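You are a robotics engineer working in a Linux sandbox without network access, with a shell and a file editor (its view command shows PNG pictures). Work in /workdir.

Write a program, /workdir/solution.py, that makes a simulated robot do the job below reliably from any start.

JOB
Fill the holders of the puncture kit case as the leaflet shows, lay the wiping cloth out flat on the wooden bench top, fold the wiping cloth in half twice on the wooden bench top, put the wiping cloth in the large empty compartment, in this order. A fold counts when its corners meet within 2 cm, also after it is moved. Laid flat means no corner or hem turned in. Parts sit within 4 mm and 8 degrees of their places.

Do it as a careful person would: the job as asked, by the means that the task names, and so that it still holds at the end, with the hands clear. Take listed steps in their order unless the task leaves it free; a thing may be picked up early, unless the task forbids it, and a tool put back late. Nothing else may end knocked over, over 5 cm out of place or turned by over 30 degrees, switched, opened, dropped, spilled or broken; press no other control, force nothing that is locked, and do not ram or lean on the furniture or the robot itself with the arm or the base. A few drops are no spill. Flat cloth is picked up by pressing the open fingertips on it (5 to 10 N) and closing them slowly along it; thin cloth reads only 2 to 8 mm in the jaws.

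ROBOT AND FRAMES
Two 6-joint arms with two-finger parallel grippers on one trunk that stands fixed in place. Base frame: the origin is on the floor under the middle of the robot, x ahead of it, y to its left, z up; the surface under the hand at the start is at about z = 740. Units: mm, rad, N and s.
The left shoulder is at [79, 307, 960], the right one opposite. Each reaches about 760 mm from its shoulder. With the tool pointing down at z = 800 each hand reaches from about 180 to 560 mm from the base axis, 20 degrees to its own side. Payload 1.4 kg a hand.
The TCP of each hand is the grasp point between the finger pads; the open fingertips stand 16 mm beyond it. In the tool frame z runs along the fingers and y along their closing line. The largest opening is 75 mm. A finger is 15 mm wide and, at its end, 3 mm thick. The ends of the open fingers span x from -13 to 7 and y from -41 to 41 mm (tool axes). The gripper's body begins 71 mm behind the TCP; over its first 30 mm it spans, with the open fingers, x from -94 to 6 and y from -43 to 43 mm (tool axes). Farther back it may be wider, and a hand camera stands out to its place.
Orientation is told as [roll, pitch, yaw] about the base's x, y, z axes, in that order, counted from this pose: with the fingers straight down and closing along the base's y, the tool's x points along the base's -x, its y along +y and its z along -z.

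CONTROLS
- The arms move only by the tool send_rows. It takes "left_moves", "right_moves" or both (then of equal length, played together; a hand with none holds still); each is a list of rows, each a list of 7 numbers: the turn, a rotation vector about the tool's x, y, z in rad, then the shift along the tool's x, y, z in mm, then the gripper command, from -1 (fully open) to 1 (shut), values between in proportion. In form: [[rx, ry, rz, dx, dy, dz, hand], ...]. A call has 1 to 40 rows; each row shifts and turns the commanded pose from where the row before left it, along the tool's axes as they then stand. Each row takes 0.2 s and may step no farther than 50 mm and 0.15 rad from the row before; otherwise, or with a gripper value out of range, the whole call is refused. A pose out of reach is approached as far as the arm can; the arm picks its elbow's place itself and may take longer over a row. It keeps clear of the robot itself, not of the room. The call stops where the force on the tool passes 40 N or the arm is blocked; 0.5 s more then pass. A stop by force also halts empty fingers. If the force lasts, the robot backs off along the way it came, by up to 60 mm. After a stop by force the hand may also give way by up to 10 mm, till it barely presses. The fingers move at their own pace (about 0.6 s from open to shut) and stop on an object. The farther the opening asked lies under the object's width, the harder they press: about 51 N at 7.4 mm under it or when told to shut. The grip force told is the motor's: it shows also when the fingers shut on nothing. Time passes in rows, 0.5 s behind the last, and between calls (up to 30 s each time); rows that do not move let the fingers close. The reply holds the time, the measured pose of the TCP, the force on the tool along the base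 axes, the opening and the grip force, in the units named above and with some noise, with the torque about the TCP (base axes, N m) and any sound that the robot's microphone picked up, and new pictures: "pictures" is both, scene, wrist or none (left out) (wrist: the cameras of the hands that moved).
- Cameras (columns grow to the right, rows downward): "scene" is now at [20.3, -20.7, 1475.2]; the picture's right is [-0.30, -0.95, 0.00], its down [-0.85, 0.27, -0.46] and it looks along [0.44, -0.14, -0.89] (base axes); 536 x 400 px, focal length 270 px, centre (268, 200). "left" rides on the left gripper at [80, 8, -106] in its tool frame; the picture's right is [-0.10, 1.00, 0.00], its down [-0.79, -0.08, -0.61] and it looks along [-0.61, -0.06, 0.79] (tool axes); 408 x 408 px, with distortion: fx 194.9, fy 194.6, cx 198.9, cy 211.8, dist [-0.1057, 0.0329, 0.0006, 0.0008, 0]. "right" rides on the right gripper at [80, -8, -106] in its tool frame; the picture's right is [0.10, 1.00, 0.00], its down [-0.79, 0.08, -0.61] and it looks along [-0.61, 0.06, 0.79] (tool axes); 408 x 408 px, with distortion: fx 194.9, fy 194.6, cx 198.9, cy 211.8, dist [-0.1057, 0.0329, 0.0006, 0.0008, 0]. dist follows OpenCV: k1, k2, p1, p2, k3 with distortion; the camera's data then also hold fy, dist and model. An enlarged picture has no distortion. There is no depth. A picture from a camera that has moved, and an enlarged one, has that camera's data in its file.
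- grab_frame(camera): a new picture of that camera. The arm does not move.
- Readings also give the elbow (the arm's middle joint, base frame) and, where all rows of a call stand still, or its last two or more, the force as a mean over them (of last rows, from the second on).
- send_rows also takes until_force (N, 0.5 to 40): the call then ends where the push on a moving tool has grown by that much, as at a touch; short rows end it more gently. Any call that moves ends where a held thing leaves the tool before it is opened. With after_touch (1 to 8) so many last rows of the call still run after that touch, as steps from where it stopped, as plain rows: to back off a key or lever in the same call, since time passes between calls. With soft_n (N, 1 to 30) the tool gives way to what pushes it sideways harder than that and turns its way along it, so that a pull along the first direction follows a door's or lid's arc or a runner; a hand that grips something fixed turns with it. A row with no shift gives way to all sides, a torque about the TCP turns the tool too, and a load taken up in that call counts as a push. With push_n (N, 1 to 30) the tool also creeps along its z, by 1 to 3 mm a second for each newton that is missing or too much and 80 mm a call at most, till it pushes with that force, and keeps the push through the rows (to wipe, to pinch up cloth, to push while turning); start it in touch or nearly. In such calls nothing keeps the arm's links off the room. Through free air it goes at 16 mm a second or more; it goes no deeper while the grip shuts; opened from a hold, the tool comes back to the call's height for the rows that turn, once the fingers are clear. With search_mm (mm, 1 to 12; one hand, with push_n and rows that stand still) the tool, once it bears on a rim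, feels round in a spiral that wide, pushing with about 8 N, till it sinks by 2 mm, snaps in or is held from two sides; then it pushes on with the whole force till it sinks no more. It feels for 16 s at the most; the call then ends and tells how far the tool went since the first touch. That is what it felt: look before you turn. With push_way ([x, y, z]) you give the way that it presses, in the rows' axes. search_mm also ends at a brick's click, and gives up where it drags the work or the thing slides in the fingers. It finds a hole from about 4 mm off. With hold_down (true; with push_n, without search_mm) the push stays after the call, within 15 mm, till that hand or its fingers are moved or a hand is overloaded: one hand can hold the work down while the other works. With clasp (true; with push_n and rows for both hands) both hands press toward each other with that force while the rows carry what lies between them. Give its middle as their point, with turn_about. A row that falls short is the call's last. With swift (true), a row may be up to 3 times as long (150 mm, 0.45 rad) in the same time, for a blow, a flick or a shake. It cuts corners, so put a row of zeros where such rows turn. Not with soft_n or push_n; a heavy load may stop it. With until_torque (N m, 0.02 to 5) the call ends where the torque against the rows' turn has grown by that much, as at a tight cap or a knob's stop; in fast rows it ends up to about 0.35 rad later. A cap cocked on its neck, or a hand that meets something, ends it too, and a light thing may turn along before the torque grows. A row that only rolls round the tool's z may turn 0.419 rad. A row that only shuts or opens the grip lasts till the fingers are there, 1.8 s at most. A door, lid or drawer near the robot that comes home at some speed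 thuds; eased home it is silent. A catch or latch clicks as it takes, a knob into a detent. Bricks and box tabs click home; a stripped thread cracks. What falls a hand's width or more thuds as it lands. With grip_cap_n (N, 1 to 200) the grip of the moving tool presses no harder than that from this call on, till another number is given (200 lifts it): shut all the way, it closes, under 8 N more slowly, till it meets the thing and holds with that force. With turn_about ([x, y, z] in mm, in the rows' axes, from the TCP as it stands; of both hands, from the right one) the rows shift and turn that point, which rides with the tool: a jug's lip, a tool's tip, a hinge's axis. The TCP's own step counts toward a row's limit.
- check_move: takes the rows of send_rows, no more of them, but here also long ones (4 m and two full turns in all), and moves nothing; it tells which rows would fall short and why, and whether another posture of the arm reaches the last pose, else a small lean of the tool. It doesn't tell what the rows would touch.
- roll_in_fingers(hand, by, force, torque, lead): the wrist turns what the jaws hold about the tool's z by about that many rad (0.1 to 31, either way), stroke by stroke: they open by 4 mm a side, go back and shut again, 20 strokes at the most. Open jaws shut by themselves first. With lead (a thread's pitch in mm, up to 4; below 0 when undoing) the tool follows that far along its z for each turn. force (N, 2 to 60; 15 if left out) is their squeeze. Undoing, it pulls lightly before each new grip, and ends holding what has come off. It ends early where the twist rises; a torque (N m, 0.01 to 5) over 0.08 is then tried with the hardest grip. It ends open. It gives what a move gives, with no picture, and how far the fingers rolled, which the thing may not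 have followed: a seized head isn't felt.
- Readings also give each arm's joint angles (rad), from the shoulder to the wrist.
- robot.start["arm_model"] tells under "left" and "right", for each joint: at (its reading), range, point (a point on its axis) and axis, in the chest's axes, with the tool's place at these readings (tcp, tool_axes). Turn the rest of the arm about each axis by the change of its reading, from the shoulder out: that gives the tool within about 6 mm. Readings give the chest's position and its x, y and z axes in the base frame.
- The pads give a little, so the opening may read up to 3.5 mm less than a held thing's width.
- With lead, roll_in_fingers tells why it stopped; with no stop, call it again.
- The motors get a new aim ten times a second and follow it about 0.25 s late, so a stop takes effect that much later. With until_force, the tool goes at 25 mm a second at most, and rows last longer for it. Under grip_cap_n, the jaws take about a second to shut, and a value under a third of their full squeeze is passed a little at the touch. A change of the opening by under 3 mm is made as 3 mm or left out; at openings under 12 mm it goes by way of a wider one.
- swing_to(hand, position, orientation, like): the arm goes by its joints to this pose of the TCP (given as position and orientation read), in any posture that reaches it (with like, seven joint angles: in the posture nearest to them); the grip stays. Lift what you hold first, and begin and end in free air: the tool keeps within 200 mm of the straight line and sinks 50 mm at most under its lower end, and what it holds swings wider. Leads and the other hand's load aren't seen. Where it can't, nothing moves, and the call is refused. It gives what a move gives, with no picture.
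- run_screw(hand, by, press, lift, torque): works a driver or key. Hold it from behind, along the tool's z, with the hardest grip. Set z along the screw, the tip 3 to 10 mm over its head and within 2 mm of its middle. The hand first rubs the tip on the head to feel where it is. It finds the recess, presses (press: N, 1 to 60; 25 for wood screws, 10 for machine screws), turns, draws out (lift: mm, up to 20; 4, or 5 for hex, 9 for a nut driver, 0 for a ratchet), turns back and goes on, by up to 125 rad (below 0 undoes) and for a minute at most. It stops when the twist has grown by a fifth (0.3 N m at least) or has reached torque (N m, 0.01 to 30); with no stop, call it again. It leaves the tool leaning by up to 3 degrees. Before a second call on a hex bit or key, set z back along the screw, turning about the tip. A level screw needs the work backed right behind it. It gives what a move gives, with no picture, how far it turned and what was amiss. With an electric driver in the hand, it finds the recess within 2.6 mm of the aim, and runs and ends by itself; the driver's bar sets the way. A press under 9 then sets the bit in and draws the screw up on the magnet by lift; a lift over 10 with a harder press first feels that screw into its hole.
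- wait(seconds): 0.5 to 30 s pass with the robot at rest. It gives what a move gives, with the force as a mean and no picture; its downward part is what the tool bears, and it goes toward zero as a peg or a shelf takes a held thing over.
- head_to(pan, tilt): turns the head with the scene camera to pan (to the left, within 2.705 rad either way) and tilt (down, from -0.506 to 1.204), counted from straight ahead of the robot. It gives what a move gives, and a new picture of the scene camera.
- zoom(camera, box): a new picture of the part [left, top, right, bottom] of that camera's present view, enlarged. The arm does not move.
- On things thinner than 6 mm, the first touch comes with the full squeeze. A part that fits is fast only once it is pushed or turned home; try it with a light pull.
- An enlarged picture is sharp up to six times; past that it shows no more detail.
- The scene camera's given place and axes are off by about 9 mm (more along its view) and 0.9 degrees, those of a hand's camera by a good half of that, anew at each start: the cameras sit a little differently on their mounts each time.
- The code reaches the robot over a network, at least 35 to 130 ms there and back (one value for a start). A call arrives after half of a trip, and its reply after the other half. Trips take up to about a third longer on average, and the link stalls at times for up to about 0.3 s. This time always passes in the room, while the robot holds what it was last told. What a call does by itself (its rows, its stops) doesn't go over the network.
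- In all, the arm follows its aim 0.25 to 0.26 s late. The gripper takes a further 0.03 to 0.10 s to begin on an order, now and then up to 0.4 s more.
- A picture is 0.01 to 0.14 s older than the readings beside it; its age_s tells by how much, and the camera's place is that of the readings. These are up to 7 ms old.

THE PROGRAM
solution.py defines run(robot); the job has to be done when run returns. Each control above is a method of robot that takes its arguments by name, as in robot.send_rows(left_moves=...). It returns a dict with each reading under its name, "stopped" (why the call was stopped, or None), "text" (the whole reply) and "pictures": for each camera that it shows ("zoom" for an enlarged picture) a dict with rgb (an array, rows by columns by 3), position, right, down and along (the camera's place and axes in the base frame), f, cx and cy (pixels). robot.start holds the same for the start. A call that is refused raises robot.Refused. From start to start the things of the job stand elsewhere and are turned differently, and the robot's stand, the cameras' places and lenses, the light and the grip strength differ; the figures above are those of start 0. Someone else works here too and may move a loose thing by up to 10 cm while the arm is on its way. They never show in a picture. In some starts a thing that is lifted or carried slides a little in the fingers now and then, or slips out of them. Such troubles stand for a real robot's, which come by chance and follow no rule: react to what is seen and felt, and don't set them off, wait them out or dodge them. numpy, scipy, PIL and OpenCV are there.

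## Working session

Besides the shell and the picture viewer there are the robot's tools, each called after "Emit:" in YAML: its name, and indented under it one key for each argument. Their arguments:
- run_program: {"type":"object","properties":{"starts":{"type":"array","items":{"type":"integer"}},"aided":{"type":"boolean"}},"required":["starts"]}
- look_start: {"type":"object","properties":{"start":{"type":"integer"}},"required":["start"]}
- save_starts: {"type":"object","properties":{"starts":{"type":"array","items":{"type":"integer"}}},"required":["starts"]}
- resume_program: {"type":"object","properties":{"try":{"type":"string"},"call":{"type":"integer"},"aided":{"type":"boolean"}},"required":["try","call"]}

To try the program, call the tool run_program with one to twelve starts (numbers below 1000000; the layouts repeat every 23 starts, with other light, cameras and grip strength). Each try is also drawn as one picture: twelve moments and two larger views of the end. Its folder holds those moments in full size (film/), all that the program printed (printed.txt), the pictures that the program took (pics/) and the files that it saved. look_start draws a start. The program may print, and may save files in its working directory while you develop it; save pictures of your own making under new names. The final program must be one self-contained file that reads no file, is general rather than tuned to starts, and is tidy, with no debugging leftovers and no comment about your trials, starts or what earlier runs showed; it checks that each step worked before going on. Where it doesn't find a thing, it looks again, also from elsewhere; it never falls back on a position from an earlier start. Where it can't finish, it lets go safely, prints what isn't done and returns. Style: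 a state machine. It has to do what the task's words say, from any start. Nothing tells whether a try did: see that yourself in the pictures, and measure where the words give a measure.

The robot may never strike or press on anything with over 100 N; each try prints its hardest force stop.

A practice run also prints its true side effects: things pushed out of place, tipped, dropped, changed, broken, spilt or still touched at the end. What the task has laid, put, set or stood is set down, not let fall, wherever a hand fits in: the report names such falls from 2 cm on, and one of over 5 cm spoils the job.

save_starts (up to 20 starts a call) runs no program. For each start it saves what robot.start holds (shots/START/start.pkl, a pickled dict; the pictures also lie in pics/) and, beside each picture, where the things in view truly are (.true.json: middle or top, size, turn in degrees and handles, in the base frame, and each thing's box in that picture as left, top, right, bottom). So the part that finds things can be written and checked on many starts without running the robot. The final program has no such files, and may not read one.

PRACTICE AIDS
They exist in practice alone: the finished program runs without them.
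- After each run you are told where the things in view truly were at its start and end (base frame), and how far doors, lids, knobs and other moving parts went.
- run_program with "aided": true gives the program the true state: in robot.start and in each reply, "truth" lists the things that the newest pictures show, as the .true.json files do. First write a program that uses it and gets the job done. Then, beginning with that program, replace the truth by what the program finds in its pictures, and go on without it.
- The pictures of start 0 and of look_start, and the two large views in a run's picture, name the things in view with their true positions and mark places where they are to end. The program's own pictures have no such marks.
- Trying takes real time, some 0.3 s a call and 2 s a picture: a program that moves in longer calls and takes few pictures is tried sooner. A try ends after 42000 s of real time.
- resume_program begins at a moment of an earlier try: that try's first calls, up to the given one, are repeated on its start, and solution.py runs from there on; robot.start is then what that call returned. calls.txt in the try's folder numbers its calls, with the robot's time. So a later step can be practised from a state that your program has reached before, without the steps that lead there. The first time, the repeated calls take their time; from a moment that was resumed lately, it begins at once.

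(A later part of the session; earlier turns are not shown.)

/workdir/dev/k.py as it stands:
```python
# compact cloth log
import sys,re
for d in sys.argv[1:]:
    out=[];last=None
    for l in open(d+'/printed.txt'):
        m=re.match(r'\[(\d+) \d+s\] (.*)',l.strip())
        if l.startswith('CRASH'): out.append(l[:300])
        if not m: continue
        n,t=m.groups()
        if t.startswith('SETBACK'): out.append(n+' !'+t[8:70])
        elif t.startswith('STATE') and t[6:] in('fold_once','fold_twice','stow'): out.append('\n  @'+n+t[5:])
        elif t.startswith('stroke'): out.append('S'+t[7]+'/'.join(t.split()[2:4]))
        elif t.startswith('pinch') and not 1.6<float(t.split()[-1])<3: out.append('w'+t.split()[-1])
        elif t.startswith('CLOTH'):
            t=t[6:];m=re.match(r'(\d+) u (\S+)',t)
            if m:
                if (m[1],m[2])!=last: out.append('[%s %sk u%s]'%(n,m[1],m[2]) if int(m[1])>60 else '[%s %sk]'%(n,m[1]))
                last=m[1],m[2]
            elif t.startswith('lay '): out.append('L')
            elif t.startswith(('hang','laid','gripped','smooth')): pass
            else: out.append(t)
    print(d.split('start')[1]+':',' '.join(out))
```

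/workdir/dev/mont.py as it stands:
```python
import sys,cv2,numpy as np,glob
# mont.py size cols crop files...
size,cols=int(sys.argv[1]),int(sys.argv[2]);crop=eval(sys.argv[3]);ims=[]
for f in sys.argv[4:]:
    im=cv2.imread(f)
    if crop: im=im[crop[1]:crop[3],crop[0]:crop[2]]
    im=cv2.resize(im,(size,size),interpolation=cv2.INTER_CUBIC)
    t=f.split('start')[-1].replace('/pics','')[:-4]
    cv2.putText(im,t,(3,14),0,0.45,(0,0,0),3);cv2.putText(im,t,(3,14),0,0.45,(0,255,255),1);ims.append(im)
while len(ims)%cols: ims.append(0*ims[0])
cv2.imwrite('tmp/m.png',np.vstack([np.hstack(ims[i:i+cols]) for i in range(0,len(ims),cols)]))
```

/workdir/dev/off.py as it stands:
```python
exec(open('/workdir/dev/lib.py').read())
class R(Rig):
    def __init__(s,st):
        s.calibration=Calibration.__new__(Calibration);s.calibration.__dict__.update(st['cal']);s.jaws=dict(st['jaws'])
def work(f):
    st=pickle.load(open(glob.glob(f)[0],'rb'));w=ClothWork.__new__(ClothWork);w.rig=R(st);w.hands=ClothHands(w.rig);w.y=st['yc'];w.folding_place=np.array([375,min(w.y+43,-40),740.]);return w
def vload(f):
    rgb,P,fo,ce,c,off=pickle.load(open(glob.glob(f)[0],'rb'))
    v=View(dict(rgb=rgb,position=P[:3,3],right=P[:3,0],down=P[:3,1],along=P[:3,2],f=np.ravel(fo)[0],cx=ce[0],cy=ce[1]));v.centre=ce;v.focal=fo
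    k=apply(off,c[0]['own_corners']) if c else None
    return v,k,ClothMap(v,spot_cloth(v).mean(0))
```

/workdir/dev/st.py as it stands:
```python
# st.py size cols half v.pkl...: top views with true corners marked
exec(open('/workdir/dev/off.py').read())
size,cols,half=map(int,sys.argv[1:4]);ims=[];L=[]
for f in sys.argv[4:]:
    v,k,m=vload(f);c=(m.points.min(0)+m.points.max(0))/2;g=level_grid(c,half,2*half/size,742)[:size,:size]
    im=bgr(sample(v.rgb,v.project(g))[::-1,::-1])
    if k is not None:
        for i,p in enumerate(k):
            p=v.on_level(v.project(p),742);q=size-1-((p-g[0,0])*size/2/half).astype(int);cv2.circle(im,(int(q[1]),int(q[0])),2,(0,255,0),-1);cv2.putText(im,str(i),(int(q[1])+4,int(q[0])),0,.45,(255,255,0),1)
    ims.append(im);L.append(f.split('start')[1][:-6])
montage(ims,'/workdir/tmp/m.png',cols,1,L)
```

Emit:
run_program:
  starts: [1,2,4,5,6,10,11,13,14,18,21,22]
  aided: true

```text
start 1: the program ran to its end; ended at 276 s after 214 calls; force stops 0; side effects: none; picture: runs/083_start1/film.png
truly, at the start (base frame, mm): puncture kit case middle [389.0, -122.0, 751.0], turned 118.0 degrees; tyre lever middle [337.0, 268.0, 755.0], turned -74.0 degrees; tyre lever middle [330.0, 153.0, 755.0], turned -90.0 degrees; gas cartridge middle [330.0, 197.0, 760.0], turned -90.0 degrees; gas cartridge middle [330.0, 107.0, 760.0], turned -90.0 degrees; patch tin middle [200.0, 114.0, 760.0], turned -90.0 degrees; spoke key middle [200.0, 184.0, 757.0], turned -90.0 degrees; glue bottle middle [225.0, 242.0, 775.0], turned -52.0 degrees; wiping cloth middle [610.0, 237.0, 761.0], its own corners [[646.0, 266.0, 741.0], [678.0, 196.0, 741.0], [530.0, 184.0, 741.0], [574.0, 355.0, 741.0]], 32% lying open; wooden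 bench top top [540.0, -250.0, 740.0], turned -90.0 degrees; large empty compartment top [304.0, -167.0, 744.0], turned 118.0 degrees; puncture parts board middle [270.0, 175.0, 746.0], turned -90.0 degrees
truly, at the end (base frame, mm): puncture kit case middle [389.0, -541.0, 751.0], turned 123.0 degrees; tyre lever middle [337.0, 268.0, 755.0], turned -74.0 degrees; tyre lever middle [330.0, 153.0, 755.0], turned -90.0 degrees; gas cartridge middle [330.0, 197.0, 760.0], turned -90.0 degrees; gas cartridge middle [330.0, 107.0, 760.0], turned -90.0 degrees; patch tin middle [200.0, 114.0, 760.0], turned -90.0 degrees; spoke key middle [200.0, 184.0, 757.0], turned -90.0 degrees; glue bottle middle [225.0, 242.0, 775.0], turned -52.0 degrees; wiping cloth middle [426.0, -36.0, 745.0], its own corners [[494.0, 24.0, 743.0], [482.0, 27.0, 753.0], [491.0, 26.0, 755.0], [493.0, 22.0, 741.0]], 26% lying open; wooden bench top top [540.0, -250.0, 740.0], turned -90.0 degrees; large empty compartment top [308.0, -593.0, 744.0], turned 123.0 degrees; puncture parts board middle [270.0, 175.0, 746.0], turned -90.0 degrees

start 2: the program ran to its end; ended at 291 s after 193 calls; force stops 0; side effects: none; picture: runs/083_start2/film.png
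truly, at the start (base frame, mm): puncture kit case middle [339.0, -52.0, 751.0], turned -91.0 degrees; tyre lever middle [395.0, 105.0, 755.0], turned -90.0 degrees; tyre lever middle [330.0, 153.0, 755.0], turned -90.0 degrees; gas cartridge middle [330.0, 197.0, 760.0], turned -90.0 degrees; gas cartridge middle [284.0, 100.0, 760.0], turned -61.0 degrees; patch tin middle [349.0, 258.0, 760.0], turned -45.0 degrees; spoke key middle [248.0, 238.0, 757.0], turned 10.0 degrees; glue bottle middle [182.0, 129.0, 775.0], turned -170.0 degrees; wiping cloth middle [555.0, 296.0, 757.0], its own corners [[578.0, 324.0, 744.0], [626.0, 273.0, 741.0], [494.0, 244.0, 741.0], [462.0, 387.0, 739.0]], 27% lying open; wooden bench top top [540.0, -250.0, 740.0], turned -90.0 degrees; large empty compartment top [435.0, -54.0, 744.0], turned -91.0 degrees; puncture parts board middle [270.0, 175.0, 746.0], turned -90.0 degrees
truly, at the end (base frame, mm): puncture kit case middle [397.0, -475.0, 751.0], turned -92.0 degrees; tyre lever middle [395.0, 105.0, 755.0], turned -90.0 degrees; tyre lever middle [330.0, 153.0, 755.0], turned -90.0 degrees; gas cartridge middle [330.0, 197.0, 760.0], turned -90.0 degrees; gas cartridge middle [284.0, 100.0, 760.0], turned -61.0 degrees; patch tin middle [349.0, 258.0, 760.0], turned -45.0 degrees; spoke key middle [248.0, 238.0, 757.0], turned 10.0 degrees; glue bottle middle [182.0, 129.0, 775.0], turned -170.0 degrees; wiping cloth middle [362.0, -77.0, 742.0], its own corners [[500.0, 61.0, 743.0], [492.0, -207.0, 741.0], [235.0, -212.0, 742.0], [226.0, 59.0, 742.0]], 97% lying open; large empty compartment top [492.0, -478.0, 744.0], turned -92.0 degrees; puncture parts board middle [270.0, 175.0, 746.0], turned -90.0 degrees

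start 4: the program ran to its end; ended at 261 s after 186 calls; force stops 0; side effects: none; picture: runs/083_start4/film.png
truly, at the start (base frame, mm): puncture kit case middle [402.0, 99.0, 751.0], turned -89.0 degrees; tyre lever middle [377.0, 389.0, 755.0], turned -91.0 degrees; tyre lever middle [375.0, 299.0, 755.0], turned -91.0 degrees; gas cartridge middle [295.0, 396.0, 760.0], turned 173.0 degrees; gas cartridge middle [374.0, 252.0, 760.0], turned -91.0 degrees; patch tin middle [244.0, 263.0, 760.0], turned -91.0 degrees; spoke key middle [245.0, 333.0, 757.0], turned -91.0 degrees; glue bottle middle [247.0, 392.0, 775.0], turned -91.0 degrees; wiping cloth middle [573.0, 433.0, 753.0], its own corners [[617.0, 457.0, 744.0], [635.0, 392.0, 741.0], [452.0, 383.0, 741.0], [500.0, 545.0, 722.0]], 32% lying open; wooden bench top top [590.0, -100.0, 740.0], turned -90.0 degrees; large empty compartment top [498.0, 101.0, 744.0], turned -89.0 degrees; puncture parts board middle [315.0, 322.0, 746.0], turned -91.0 degrees
truly, at the end (base frame, mm): puncture kit case middle [400.0, -382.0, 751.0], turned -89.0 degrees; tyre lever middle [377.0, 389.0, 755.0], turned -91.0 degrees; tyre lever middle [375.0, 299.0, 755.0], turned -91.0 degrees; gas cartridge middle [295.0, 396.0, 760.0], turned 173.0 degrees; gas cartridge middle [374.0, 252.0, 760.0], turned -91.0 degrees; patch tin middle [244.0, 263.0, 760.0], turned -91.0 degrees; spoke key middle [245.0, 333.0, 757.0], turned -91.0 degrees; glue bottle middle [247.0, 392.0, 775.0], turned -91.0 degrees; wiping cloth middle [436.0, 53.0, 745.0], its own corners [[500.0, 121.0, 744.0], [497.0, 118.0, 749.0], [498.0, 117.0, 750.0], [500.0, 115.0, 741.0]], 27% lying open; wooden bench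 top top [590.0, -100.0, 740.0], turned -90.0 degrees; large empty compartment top [496.0, -380.0, 744.0], turned -89.0 degrees; puncture parts board middle [315.0, 322.0, 746.0], turned -91.0 degrees

start 5: the program ran to its end; ended at 261 s after 194 calls; force stops 0; side effects: none; picture: runs/083_start5/film.png
truly, at the start (base frame, mm): puncture kit case middle [438.0, -147.0, 751.0], turned -87.0 degrees; tyre lever middle [327.0, 201.0, 755.0], turned -78.0 degrees; tyre lever middle [369.0, 103.0, 755.0], turned -94.0 degrees; gas cartridge middle [371.0, 147.0, 760.0], turned -94.0 degrees; gas cartridge middle [366.0, 57.0, 760.0], turned -94.0 degrees; patch tin middle [254.0, 51.0, 760.0], turned -81.0 degrees; spoke key middle [264.0, 117.0, 757.0], turned 52.0 degrees; glue bottle middle [227.0, 219.0, 775.0], turned 13.0 degrees; wiping cloth middle [609.0, 244.0, 756.0], its own corners [[634.0, 284.0, 741.0], [673.0, 223.0, 741.0], [537.0, 170.0, 741.0], [514.0, 338.0, 734.0]], 28% lying open; wooden bench top top [590.0, -300.0, 740.0], turned -90.0 degrees; large empty compartment top [533.0, -142.0, 744.0], turned -87.0 degrees; puncture parts board middle [310.0, 129.0, 746.0], turned -94.0 degrees
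truly, at the end (base frame, mm): puncture kit case middle [408.0, -528.0, 751.0], turned -87.0 degrees; tyre lever middle [327.0, 201.0, 755.0], turned -78.0 degrees; tyre lever middle [369.0, 103.0, 755.0], turned -94.0 degrees; gas cartridge middle [371.0, 147.0, 760.0], turned -94.0 degrees; gas cartridge middle [366.0, 57.0, 760.0], turned -94.0 degrees; patch tin middle [254.0, 51.0, 760.0], turned -81.0 degrees; spoke key middle [264.0, 117.0, 757.0], turned 52.0 degrees; glue bottle middle [227.0, 219.0, 775.0], turned 13.0 degrees; wiping cloth middle [447.0, -98.0, 745.0], its own corners [[509.0, -35.0, 743.0], [514.0, -35.0, 749.0], [512.0, -30.0, 751.0], [509.0, -39.0, 741.0]], 27% lying open; wooden bench top top [590.0, -300.0, 740.0], turned -90.0 degrees; large empty compartment top [504.0, -524.0, 744.0], turned -87.0 degrees; puncture parts board middle [310.0, 129.0, 746.0], turned -94.0 degrees

start 6: the program ran to its end; ended at 275 s after 190 calls; force stops 0; side effects: none; picture: runs/083_start6/film.png
truly, at the start (base frame, mm): puncture kit case middle [453.0, -196.0, 751.0], turned -105.0 degrees; tyre lever middle [475.0, 170.0, 754.0], turned -110.0 degrees; tyre lever middle [439.0, 48.0, 755.0], turned -89.0 degrees; gas cartridge middle [438.0, 92.0, 760.0], turned -89.0 degrees; gas cartridge middle [484.0, -6.0, 760.0], turned -105.0 degrees; patch tin middle [310.0, 6.0, 760.0], turned -89.0 degrees; spoke key middle [308.0, 76.0, 757.0], turned -89.0 degrees; glue bottle middle [342.0, 152.0, 775.0], turned -35.0 degrees; wiping cloth middle [689.0, 132.0, 756.0], its own corners [[745.0, 161.0, 741.0], [758.0, 89.0, 741.0], [627.0, 53.0, 743.0], [675.0, 258.0, 741.0]], 32% lying open; large empty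 compartment top [546.0, -220.0, 744.0], turned -105.0 degrees; torch middle [489.0, 644.0, 970.0], turned 1.0 degrees; puncture parts board middle [378.0, 69.0, 746.0], turned -89.0 degrees
truly, at the end (base frame, mm): puncture kit case middle [407.0, -615.0, 751.0], turned -104.0 degrees; tyre lever middle [475.0, 170.0, 754.0], turned -110.0 degrees; tyre lever middle [439.0, 48.0, 755.0], turned -89.0 degrees; gas cartridge middle [438.0, 92.0, 760.0], turned -89.0 degrees; gas cartridge middle [484.0, -6.0, 760.0], turned -105.0 degrees; patch tin middle [310.0, 6.0, 760.0], turned -89.0 degrees; glue bottle middle [342.0, 152.0, 775.0], turned -35.0 degrees; wiping cloth middle [361.0, -199.0, 742.0], its own corners [[499.0, -60.0, 744.0], [493.0, -331.0, 741.0], [230.0, -337.0, 741.0], [225.0, -66.0, 741.0]], 97% lying open; wooden bench top top [640.0, -350.0, 740.0], turned -90.0 degrees; large empty compartment top [500.0, -639.0, 744.0], turned -104.0 degrees; puncture parts board middle [378.0, 69.0, 746.0], turned -89.0 degrees

start 10: the program ran to its end; ended at 284 s after 211 calls; force stops 0; side effects: none; picture: runs/083_start10/film.png
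truly, at the start (base frame, mm): puncture kit case middle [348.0, -202.0, 751.0], turned 79.0 degrees; tyre lever middle [309.0, 177.0, 754.0], turned -63.0 degrees; tyre lever middle [321.0, 52.0, 755.0], turned -96.0 degrees; gas cartridge middle [326.0, 95.0, 760.0], turned -96.0 degrees; gas cartridge middle [316.0, 6.0, 760.0], turned -96.0 degrees; patch tin middle [188.0, 27.0, 760.0], turned -96.0 degrees; spoke key middle [212.0, 110.0, 757.0], turned 169.0 degrees; glue bottle middle [182.0, 177.0, 775.0], turned 125.0 degrees; wiping cloth middle [583.0, 184.0, 760.0], its own corners [[623.0, 199.0, 741.0], [648.0, 104.0, 741.0], [474.0, 149.0, 743.0], [558.0, 297.0, 716.0]], 27% lying open; wooden bench top top [540.0, -350.0, 740.0], turned -90.0 degrees; large empty compartment top [254.0, -184.0, 744.0], turned 79.0 degrees; puncture parts board middle [264.0, 80.0, 746.0], turned -96.0 degrees
truly, at the end (base frame, mm): puncture kit case middle [379.0, -596.0, 751.0], turned 71.0 degrees; tyre lever middle [309.0, 177.0, 754.0], turned -63.0 degrees; tyre lever middle [321.0, 52.0, 755.0], turned -96.0 degrees; gas cartridge middle [326.0, 95.0, 760.0], turned -96.0 degrees; gas cartridge middle [316.0, 6.0, 760.0], turned -96.0 degrees; patch tin middle [188.0, 27.0, 760.0], turned -96.0 degrees; spoke key middle [212.0, 110.0, 757.0], turned 169.0 degrees; glue bottle middle [182.0, 177.0, 775.0], turned 125.0 degrees; wiping cloth middle [437.0, -148.0, 745.0], its own corners [[504.0, -92.0, 742.0], [496.0, -75.0, 742.0], [501.0, -76.0, 747.0], [501.0, -96.0, 741.0]], 26% lying open; wooden bench top top [540.0, -350.0, 740.0], turned -90.0 degrees; large empty compartment top [288.0, -564.0, 744.0], turned 71.0 degrees; torch middle [389.0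, 644.0, 970.0], turned 1.0 degrees; puncture parts board middle [264.0, 80.0, 746.0], turned -96.0 degrees

start 11: the program ran to its end; ended at 233 s after 157 calls; force stops 0; side effects: none; picture: runs/083_start11/film.png
truly, at the start (base frame, mm): puncture kit case middle [453.0, -28.0, 751.0], turned -99.0 degrees; tyre lever middle [367.0, 325.0, 754.0], turned -34.0 degrees; tyre lever middle [385.0, 202.0, 755.0], turned -93.0 degrees; gas cartridge middle [387.0, 245.0, 760.0], turned -93.0 degrees; gas cartridge middle [383.0, 155.0, 760.0], turned -93.0 degrees; patch tin middle [268.0, 177.0, 760.0], turned 42.0 degrees; spoke key middle [289.0, 240.0, 757.0], turned 93.0 degrees; glue bottle middle [291.0, 293.0, 775.0], turned -9.0 degrees; wiping cloth middle [601.0, 311.0, 757.0], its own corners [[632.0, 347.0, 745.0], [666.0, 295.0, 741.0], [518.0, 282.0, 741.0], [532.0, 416.0, 741.0]], 28% lying open; wooden bench top top [590.0, -200.0, 740.0], turned -90.0 degrees; large empty compartment top [547.0, -44.0, 744.0], turned -99.0 degrees; puncture parts board middle [326.0, 226.0, 746.0], turned -93.0 degrees
truly, at the end (base frame, mm): puncture kit case middle [395.0, -435.0, 751.0], turned -99.0 degrees; tyre lever middle [367.0, 325.0, 754.0], turned -35.0 degrees; tyre lever middle [385.0, 202.0, 755.0], turned -93.0 degrees; gas cartridge middle [387.0, 245.0, 760.0], turned -93.0 degrees; gas cartridge middle [382.0, 156.0, 760.0], turned -93.0 degrees; patch tin middle [268.0, 177.0, 760.0], turned 42.0 degrees; spoke key middle [289.0, 240.0, 757.0], turned 93.0 degrees; glue bottle middle [291.0, 293.0, 775.0], turned -9.0 degrees; wiping cloth middle [425.0, -71.0, 743.0], its own corners [[503.0, 60.0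, 756.0], [471.0, -209.0, 743.0], [474.0, -214.0, 741.0], [468.0, 50.0, 751.0]], 50% lying open; wooden bench top top [590.0, -200.0, 740.0], turned -90.0 degrees; large empty compartment top [489.0, -451.0, 744.0], turned -99.0 degrees; puncture parts board middle [326.0, 226.0, 746.0], turned -93.0 degrees

start 13: the program ran to its end; ended at 263 s after 187 calls; force stops 0; side effects: none; picture: runs/083_start13/film.png
truly, at the start (base frame, mm): puncture kit case middle [459.0, -105.0, 751.0], turned -79.0 degrees; tyre lever middle [478.0, 270.0, 755.0], turned 139.0 degrees; tyre lever middle [447.0, 151.0, 755.0], turned -80.0 degrees; gas cartridge middle [439.0, 194.0, 760.0], turned -80.0 degrees; gas cartridge middle [454.0, 105.0, 760.0], turned -80.0 degrees; patch tin middle [352.0, 98.0, 760.0], turned -52.0 degrees; spoke key middle [321.0, 170.0, 757.0], turned -160.0 degrees; glue bottle middle [317.0, 236.0, 775.0], turned -124.0 degrees; wiping cloth middle [710.0, 244.0, 755.0], its own corners [[736.0, 271.0, 747.0], [775.0, 217.0, 741.0], [625.0, 151.0, 741.0], [617.0, 343.0, 741.0]], 32% lying open; wooden bench top top [640.0, -250.0, 740.0], turned -90.0 degrees; large empty compartment top [553.0, -87.0, 744.0], turned -79.0 degrees; puncture parts board middle [384.0, 162.0, 746.0], turned -80.0 degrees
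truly, at the end (base frame, mm): puncture kit case middle [416.0, -526.0, 751.0], turned -79.0 degrees; tyre lever middle [478.0, 270.0, 755.0], turned 139.0 degrees; tyre lever middle [447.0, 151.0, 755.0], turned -80.0 degrees; gas cartridge middle [439.0, 194.0, 760.0], turned -80.0 degrees; gas cartridge middle [454.0, 105.0, 760.0], turned -80.0 degrees; patch tin middle [352.0, 98.0, 760.0], turned -52.0 degrees; spoke key middle [321.0, 170.0, 757.0], turned -160.0 degrees; glue bottle middle [317.0, 236.0, 775.0], turned -124.0 degrees; wiping cloth middle [440.0, -149.0, 742.0], its own corners [[515.0, -15.0, 744.0], [491.0, -285.0, 743.0], [490.0, -293.0, 741.0], [514.0, -18.0, 741.0]], 50% lying open; wooden bench top top [640.0, -250.0, 740.0], turned -90.0 degrees; large empty compartment top [510.0, -507.0, 744.0], turned -79.0 degrees; puncture parts board middle [384.0, 162.0, 746.0], turned -80.0 degrees

start 14: the program ran to its end; ended at 312 s after 183 calls; force stops 0; side effects: none; picture: runs/083_start14/film.png
truly, at the start (base frame, mm): puncture kit case middle [474.0, -106.0, 751.0], turned -79.0 degrees; tyre lever middle [464.0, 243.0, 755.0], turned -94.0 degrees; tyre lever middle [458.0, 154.0, 755.0], turned -94.0 degrees; gas cartridge middle [427.0, 200.0, 760.0], turned 79.0 degrees; gas cartridge middle [455.0, 108.0, 760.0], turned -94.0 degrees; patch tin middle [362.0, 126.0, 760.0], turned 83.0 degrees; spoke key middle [330.0, 193.0, 757.0], turned -94.0 degrees; glue bottle middle [318.0, 270.0, 775.0], turned 12.0 degrees; wiping cloth middle [653.0, 198.0, 759.0], its own corners [[687.0, 237.0, 744.0], [715.0, 177.0, 741.0], [569.0, 144.0, 741.0], [565.0, 292.0, 741.0]], 27% lying open;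 wooden bench top top [640.0, -250.0, 740.0], turned -90.0 degrees; large empty compartment top [568.0, -87.0, 744.0], turned -79.0 degrees; puncture parts board middle [399.0, 179.0, 746.0], turned -94.0 degrees
truly, at the end (base frame, mm): puncture kit case middle [414.0, -501.0, 751.0], turned -78.0 degrees; tyre lever middle [464.0, 243.0, 755.0], turned -94.0 degrees; tyre lever middle [458.0, 154.0, 755.0], turned -94.0 degrees; gas cartridge middle [427.0, 200.0, 760.0], turned 79.0 degrees; gas cartridge middle [455.0, 108.0, 760.0], turned -94.0 degrees; patch tin middle [362.0, 126.0, 760.0], turned 83.0 degrees; spoke key middle [330.0, 193.0, 757.0], turned -94.0 degrees; glue bottle middle [318.0, 270.0, 775.0], turned 12.0 degrees; wiping cloth middle [488.0, -116.0, 742.0], its own corners [[624.0, 25.0, 742.0], [610.0, -237.0, 741.0], [351.0, -248.0, 747.0], [355.0, 21.0, 741.0]], 98% lying open; wooden bench top top [640.0, -250.0, 740.0], turned -90.0 degrees; large empty compartment top [508.0, -481.0, 744.0], turned -78.0 degrees; puncture parts board middle [399.0, 179.0, 746.0], turned -94.0 degrees; puncture kit leaflet middle [921.0, -161.0, 873.0], turned -94.0 degrees

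start 18: the program ran to its end; ended at 249 s after 188 calls; force stops 0; side effects: none; picture: runs/083_start18/film.png
truly, at the start (base frame, mm): puncture kit case middle [446.0, -235.0, 751.0], turned 96.0 degrees; tyre lever middle [417.0, 121.0, 751.0], turned -80.0 degrees; tyre lever middle [401.0, -4.0, 755.0], turned -90.0 degrees; gas cartridge middle [401.0, 40.0, 760.0], turned -90.0 degrees; gas cartridge middle [416.0, -50.0, 760.0], turned -89.0 degrees; patch tin middle [280.0, -66.0, 760.0], turned 153.0 degrees; spoke key middle [314.0, 18.0, 757.0], turned -87.0 degrees; glue bottle middle [291.0, 154.0, 753.0], turned 1.0 degrees; wiping cloth middle [609.0, 126.0, 755.0], its own corners [[681.0, 136.0, 741.0], [662.0, 65.0, 741.0], [499.0, 109.0, 743.0], [626.0, 236.0, 727.0]], 30% lying open; wooden bench top top [590.0, -400.0, 740.0], turned -90.0 degrees; large empty compartment top [350.0, -246.0, 744.0], turned 96.0 degrees; puncture parts board middle [341.0, 18.0, 746.0], turned -90.0 degrees
truly, at the end (base frame, mm): puncture kit case middle [422.0, -646.0, 751.0], turned 98.0 degrees; tyre lever middle [417.0, 121.0, 751.0], turned -80.0 degrees; tyre lever middle [401.0, -4.0, 755.0], turned -90.0 degrees; gas cartridge middle [401.0, 40.0, 760.0], turned -90.0 degrees; gas cartridge middle [416.0, -50.0, 760.0], turned -89.0 degrees; patch tin middle [280.0, -66.0, 760.0], turned 153.0 degrees; spoke key middle [314.0, 18.0, 757.0], turned -87.0 degrees; glue bottle middle [291.0, 154.0, 753.0], turned 1.0 degrees; wiping cloth middle [448.0, -196.0, 745.0], its own corners [[513.0, -135.0, 742.0], [507.0, -128.0, 750.0], [511.0, -125.0, 751.0], [514.0, -139.0, 741.0]], 27% lying open; wooden bench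 top top [590.0, -400.0, 740.0], turned -90.0 degrees; large empty compartment top [327.0, -660.0, 744.0], turned 98.0 degrees; torch middle [439.0, 594.0, 970.0], turned 1.0 degrees

start 21: the program ran to its end; ended at 289 s after 205 calls; force stops 0; side effects: none; picture: runs/083_start21/film.png
truly, at the start (base frame, mm): puncture kit case middle [356.0, -215.0, 751.0], turned -87.0 degrees; tyre lever middle [309.0, 179.0, 754.0], turned 17.0 degrees; tyre lever middle [309.0, 54.0, 755.0], turned -95.0 degrees; gas cartridge middle [313.0, 97.0, 760.0], turned -95.0 degrees; gas cartridge middle [338.0, 3.0, 760.0], turned -101.0 degrees; patch tin middle [177.0, 26.0, 760.0], turned -95.0 degrees; spoke key middle [198.0, 103.0, 757.0], turned 41.0 degrees; glue bottle middle [225.0, 152.0, 775.0], turned -173.0 degrees; wiping cloth middle [576.0, 206.0, 759.0], its own corners [[622.0, 229.0, 741.0], [639.0, 157.0, 741.0], [488.0, 156.0, 744.0], [541.0, 276.0, 692.0]], 26% lying open; wooden bench top top [540.0, -350.0, 740.0], turned -90.0 degrees; large empty compartment top [452.0, -210.0, 744.0], turned -87.0 degrees; puncture parts board middle [251.0, 80.0, 746.0], turned -95.0 degrees
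truly, at the end (base frame, mm): puncture kit case middle [392.0, -574.0, 751.0], turned -89.0 degrees; tyre lever middle [309.0, 179.0, 754.0], turned 17.0 degrees; tyre lever middle [309.0, 54.0, 755.0], turned -95.0 degrees; gas cartridge middle [313.0, 97.0, 760.0], turned -95.0 degrees; gas cartridge middle [338.0, 3.0, 760.0], turned -101.0 degrees; patch tin middle [177.0, 26.0, 760.0], turned -95.0 degrees; spoke key middle [198.0, 103.0, 757.0], turned 41.0 degrees; glue bottle middle [225.0, 152.0, 775.0], turned -173.0 degrees; wiping cloth middle [470.0, -224.0, 742.0], its own corners [[616.0, -99.0, 743.0], [572.0, -359.0, 741.0], [384.0, -351.0, 752.0], [346.0, -88.0, 741.0]], 88% lying open; wooden bench top top [540.0, -350.0, 740.0], turned -90.0 degrees; large empty compartment top [488.0, -572.0, 744.0], turned -89.0 degrees; puncture kit leaflet middle [842.0, -255.0, 873.0], turned -95.0 degrees; torch middle [389.0, 644.0, 970.0], turned 1.0 degrees; puncture parts board middle [251.0, 80.0, 746.0], turned -95.0 degrees

start 22: the program ran to its end; ended at 238 s after 174 calls; force stops 0; side effects: none; picture: runs/083_start22/film.png
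truly, at the start (base frame, mm): puncture kit case middle [432.0, 53.0, 751.0], turned -95.0 degrees; tyre lever middle [376.0, 385.0, 755.0], turned -91.0 degrees; tyre lever middle [374.0, 295.0, 755.0], turned -91.0 degrees; gas cartridge middle [375.0, 338.0, 760.0], turned -91.0 degrees; gas cartridge middle [373.0, 248.0, 760.0], turned -91.0 degrees; patch tin middle [268.0, 251.0, 760.0], turned -46.0 degrees; spoke key middle [236.0, 325.0, 757.0], turned -61.0 degrees; glue bottle middle [286.0, 395.0, 775.0], turned -111.0 degrees; wiping cloth middle [595.0, 408.0, 756.0], its own corners [[633.0, 449.0, 741.0], [672.0, 394.0, 741.0], [527.0, 317.0, 741.0], [534.0, 515.0, 741.0]], 30% lying open; wooden bench top top [590.0, -100.0, 740.0], turned -90.0 degrees; large empty compartment top [528.0, 44.0, 744.0], turned -95.0 degrees; puncture parts board middle [314.0, 318.0, 746.0], turned -91.0 degrees
truly, at the end (base frame, mm): puncture kit case middle [399.0, -381.0, 751.0], turned -95.0 degrees; tyre lever middle [376.0, 385.0, 755.0], turned -91.0 degrees; tyre lever middle [374.0, 295.0, 755.0], turned -91.0 degrees; gas cartridge middle [375.0, 338.0, 760.0], turned -91.0 degrees; gas cartridge middle [373.0, 248.0, 760.0], turned -91.0 degrees; patch tin middle [268.0, 251.0, 760.0], turned -46.0 degrees; spoke key middle [236.0, 325.0, 757.0], turned -61.0 degrees; glue bottle middle [286.0, 395.0, 775.0], turned -111.0 degrees; wiping cloth middle [432.0, -16.0, 743.0], its own corners [[504.0, 115.0, 768.0], [483.0, -153.0, 746.0], [483.0, -160.0, 743.0], [489.0, 113.0, 756.0]], 51% lying open; wooden bench top top [590.0, -100.0, 740.0], turned -90.0 degrees; large empty compartment top [495.0, -389.0, 744.0], turned -95.0 degrees; puncture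 parts board middle [314.0, 318.0, 746.0], turned -91.0 degrees
```

```bash
cd /workdir && python3 dev/k.py runs/083* && python3 dev/st.py 200 8 190 $(for d in runs/083*; do ls $d/*_v.pkl | sed -n 2,5p; done)
```

```text
1: [65 25k] Sl9/9 [79 42k] Sr9/9 [95 45k] L [130 71k u1.3] Sr2/2 [144 73k u1.3] Sl2/2 [158 74k u1.1] 
  @158 fold_once 
  @186 fold_twice [191 38k] pairs 0 -5 -4|-2 -1 -4 
  @210 stow [214 18k] gap 17 4 -1 3|-8 2 13|1 1 15|3 -3 1
10: [65 23k] Sl9/9 [80 50k] Sr9/9 [94 61k u4.4] L w0.0 w0.0 [135 71k u1.5] Sr2/2 [150 74k u0.8] 
  @150 fold_once 
  @182 fold_twice [187 38k] pairs 1 -5 -2|-5 -4 -4 
  @207 stow [211 20k] gap 21 4 -7 2|-5 10 2|0 9 7|1 -11 1
11: [57 23k] Sl9/9 [72 42k] L w0.0 [108 72k u1.0] 
  @108 fold_once 
  @136 fold_twice [141 38k] pairs 2 -4 -2|-35 -12 -4 w0.0 w0.0 155 !the fingers did not get hold of the cloth
13: [57 26k] Sl8/9 [73 49k] Sr9/9 [87 49k] L [119 69k u2.6] Sr2/2 [134 73k u0.8] 
  @134 fold_once 
  @164 fold_twice [169 37k] pairs -1 -7 -2|0 -2 -3 w0.0 w0.8 185 !the fingers did not get hold of the cloth
14: [57 21k] Sl6/9 [72 42k] Sr9/9 [86 44k] L L L w0.0 [112 45k] L 117 !the cloth is not where it was seen L w0.0 [159 71k u1.5] Sr2/2 [173 74k u1.6] Sr2/2
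18: [57 22k] Sr9/9 [71 37k] L [102 67k u2.6] Sr2/2 [116 71k u2.0] Sr2/2 [131 73k u1.0] 
  @131 fold_once 
  @159 fold_twice [164 39k] pairs -16 -10 0|1 -3 -4 
  @184 stow [188 19k] gap 17 2 -3 2|-4 4 10|0 7 11|3 -7 1
2: [57 21k] Sl9/9 [71 48k] Sr9/9 [85 48k] L w0.0 w3.1 [123 70k u1.7] Sr2/2 [137 73k u1.4] Sr2/2 [151 73k u1.3] L L [182 73k u1.4] Sr2/2
21: [65 20k] Sl9/9 [80 56k] L w0.0 [118 64k u3.3] Sr2/2 [134 65k u3.1] Sr2/2 L L L L [182 64k u3.3] Sr2/2 [196 66k u3.2] Sr2/2
22: [57 23k] Sl9/9 [71 61k u6.5] L w0.0 w0.0 [110 71k u1.5] Sr2/2 [124 74k u0.6] 
  @124 fold_once [127 74k u0.7] 
  @153 fold_twice [158 39k] pairs 0 -7 -2|-15 -3 -14 w0.0 w0.6 172 !the fingers did not get hold of the cloth
4: [57 25k] Sl9/9 [72 49k] L w0.0 w0.9 [113 72k u1.4] Sl2/2 [127 74k u1.2] 
  @127 fold_once [130 74k u1.1] 
  @157 fold_twice [162 39k] pairs -15 -13 -5|0 -5 -2 
  @182 stow [186 19k] gap 9 1 3 4|-2 0 9|-1 -1 10|1 -3 1
5: [57 20k] Sl9/9 [70 43k] Sr9/9 [84 44k] L w0.0 [122 71k u1.3] Sr2/2 [136 74k u0.9] 
  @136 fold_once 
  @165 fold_twice [170 38k] pairs -13 -11 2|0 -3 -4 
  @190 stow [194 20k] gap 13 -2 0 3|3 0 9|1 5 11|-2 -4 1
6: [57 24k] Sl7/9 [71 44k] L Sr9/9 [85 45k] L Sr9/9 [100 44k] L w3.2 [134 58k] L Sr2/2 [148 65k u3.1] Sr2/2 [162 66k u2.7] L L L
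```

View /workdir/tmp/m.png

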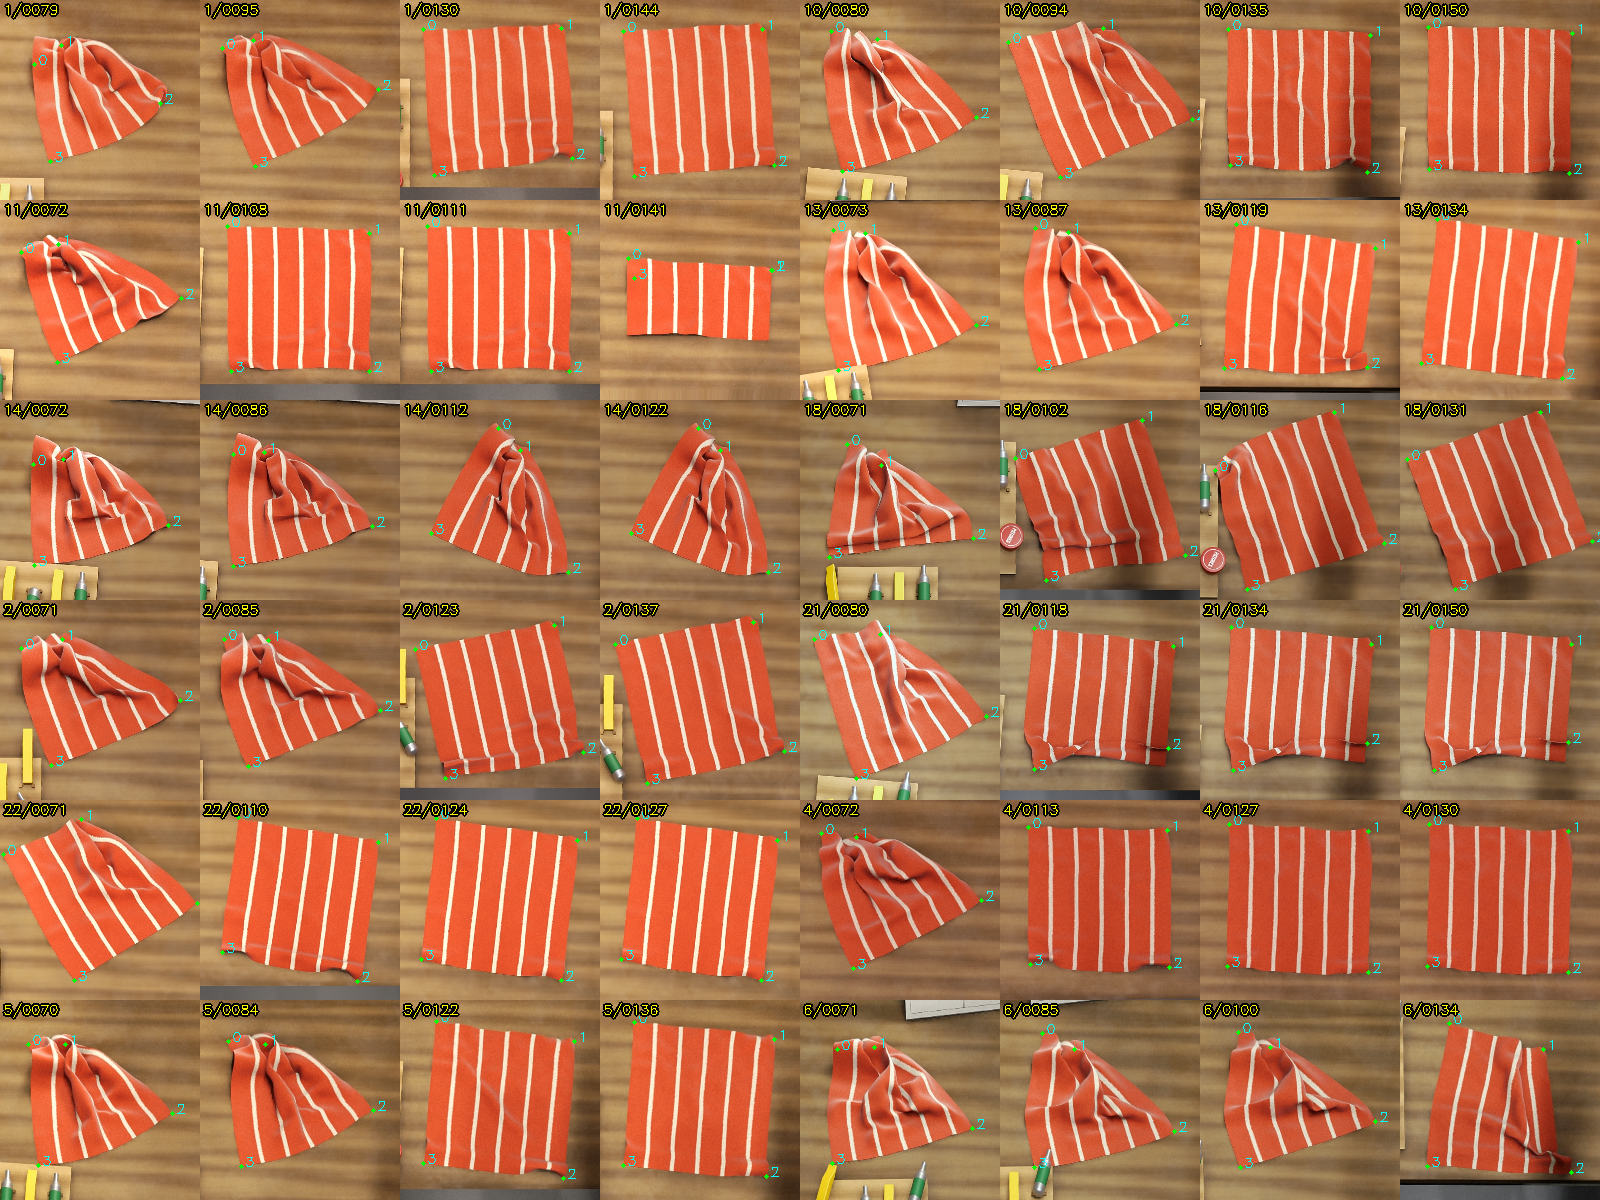

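```bash
cd /workdir; grep -v '~' runs/083_start13/printed.txt | awk -F'[][ ]' '$2>=164' | cut -c1-150 | head -12; grep 'lag\|ease' runs/083_start13/printed.txt | awk -F'[][ ]+' '$3>=173 && $3<=185' | cut -c1-130; ls runs/083_start21/*.jpg | xargs -n1 basename | tr '\n' ' '; python3 dev/mont.py 260 6 None $(for s in 11 13 22; do ls runs/083_start$s/*top.jpg | tail -1;  ls runs/083_start$s/*hand.jpg | tail -2; done) $(ls runs/083_start5/*top.jpg | tail -2|head -1;  ls runs/083_start5/*hand.jpg | tail -3 | head -2) $(ls runs/083_start21/*.jpg | sed -n 3,14p)
```

```text
[164 230s] STATE fold_twice
[169 238s] CLOTH 37 u 11.2 0.50 top 13 
[169 238s] CLOTH pairs -1 -7 -2|0 -2 -3
[172 243s] shift_in [-0.83 -0.02  0.25 -2.31] 0.44
[180 252s] pinch right -1.64 0.0 0.0
[185 257s] pinch right -1.64 0.0 0.8
[185 257s] SETBACK the fingers did not get hold of the cloth
  ~[173 244s] lag right [-0.34 -0.17  0.27 -0.22  1.74 -0.73] [-1.   0.4  0.7] [] None
  ~[173 244s] ease [-1.65  0.37 -2.9 ] 1.71
  ~[174 245s] lag right [-0.19 -0.09  0.09 -0.09 -0.6  -0.24] [ 0.1 -0.2  0. ] [] None
  ~[174 245s] ease [ 1.85 -0.23  0.5 ] 1.87
  ~[175 246s] lag right [ 0.05 -0.05 -0.01 -0.18 -2.8   1.05] [-1.7 -0.3  1.3] [] None
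  ~[175 246s] ease [ 2.05 -0.13  1.5 ] 2.06
  ~[176 247s] lag right [ 0.   -0.01 -0.12 -0.05 -1.45  0.98] [-0.9  0.7  0.5] [] None
  ~[176 247s] ease [-1.35 -0.03 -0.2 ] 1.35
  ~[177 248s] lag right [-0.78  0.63 -0.01  2.13  4.32 -3.7 ] [-1.2 -0.5  5. ] [] None
  ~[179 251s] lag right [ 0.61  0.6  -0.2   2.05 -2.78 -3.54] [-1.7  0.7  1.8] ['grip_cap_n'] None
  ~[180 252s] lag right [ 1.06  0.18 -0.21 -0.61 -4.99  4.73] [-0.4  0.6 -0.5] [] None
  ~[181 253s] lag right [ 0.13  0.04 -0.11 -0.28  0.34  1.13] [ 3.5 -1.1 -2. ] [] None
  ~[181 253s] ease [-0.45  0.27 -0.9 ] 0.53
  ~[182 254s] lag right [-1.13  0.84  0.06  2.51  6.33 -6.93] [ 0.3 -1.   5.3] [] None
  ~[184 256s] lag right [-0.14  0.88 -0.23  2.09  0.08 -6.83] [-2.9 -0.3  5.5] ['grip_cap_n'] None
  ~[185 257s] lag right [ 0.88 -0.18 -0.07 -1.09 -3.06  2.09] [-1.2  0.3 -2.5] [] None
0065_top.jpg 0073_hand.jpg 0075_hand.jpg 0080_top.jpg 0091_hand.jpg 0092_hand.jpg 0099_hand.jpg 0105_hand.jpg 0106_hand.jpg 0107_hang.jpg 0111_hand.jpg 0112_hand.jpg 0118_top.jpg 0127_hand.jpg 0129_hand.jpg 0134_top.jpg 0143_hand.jpg 0145_hand.jpg 0150_top.jpg 0161_hand.jpg 0162_hand.jpg 0169_hand.jpg 0170_hand.jpg 0171_hang.jpg 0175_hand.jpg 0176_hand.jpg 0182_top.jpg 0189_hand.jpg 0191_hand.jpg 0196_top.jpg 0202_hand.jpg 0204_hand.jpg 
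```

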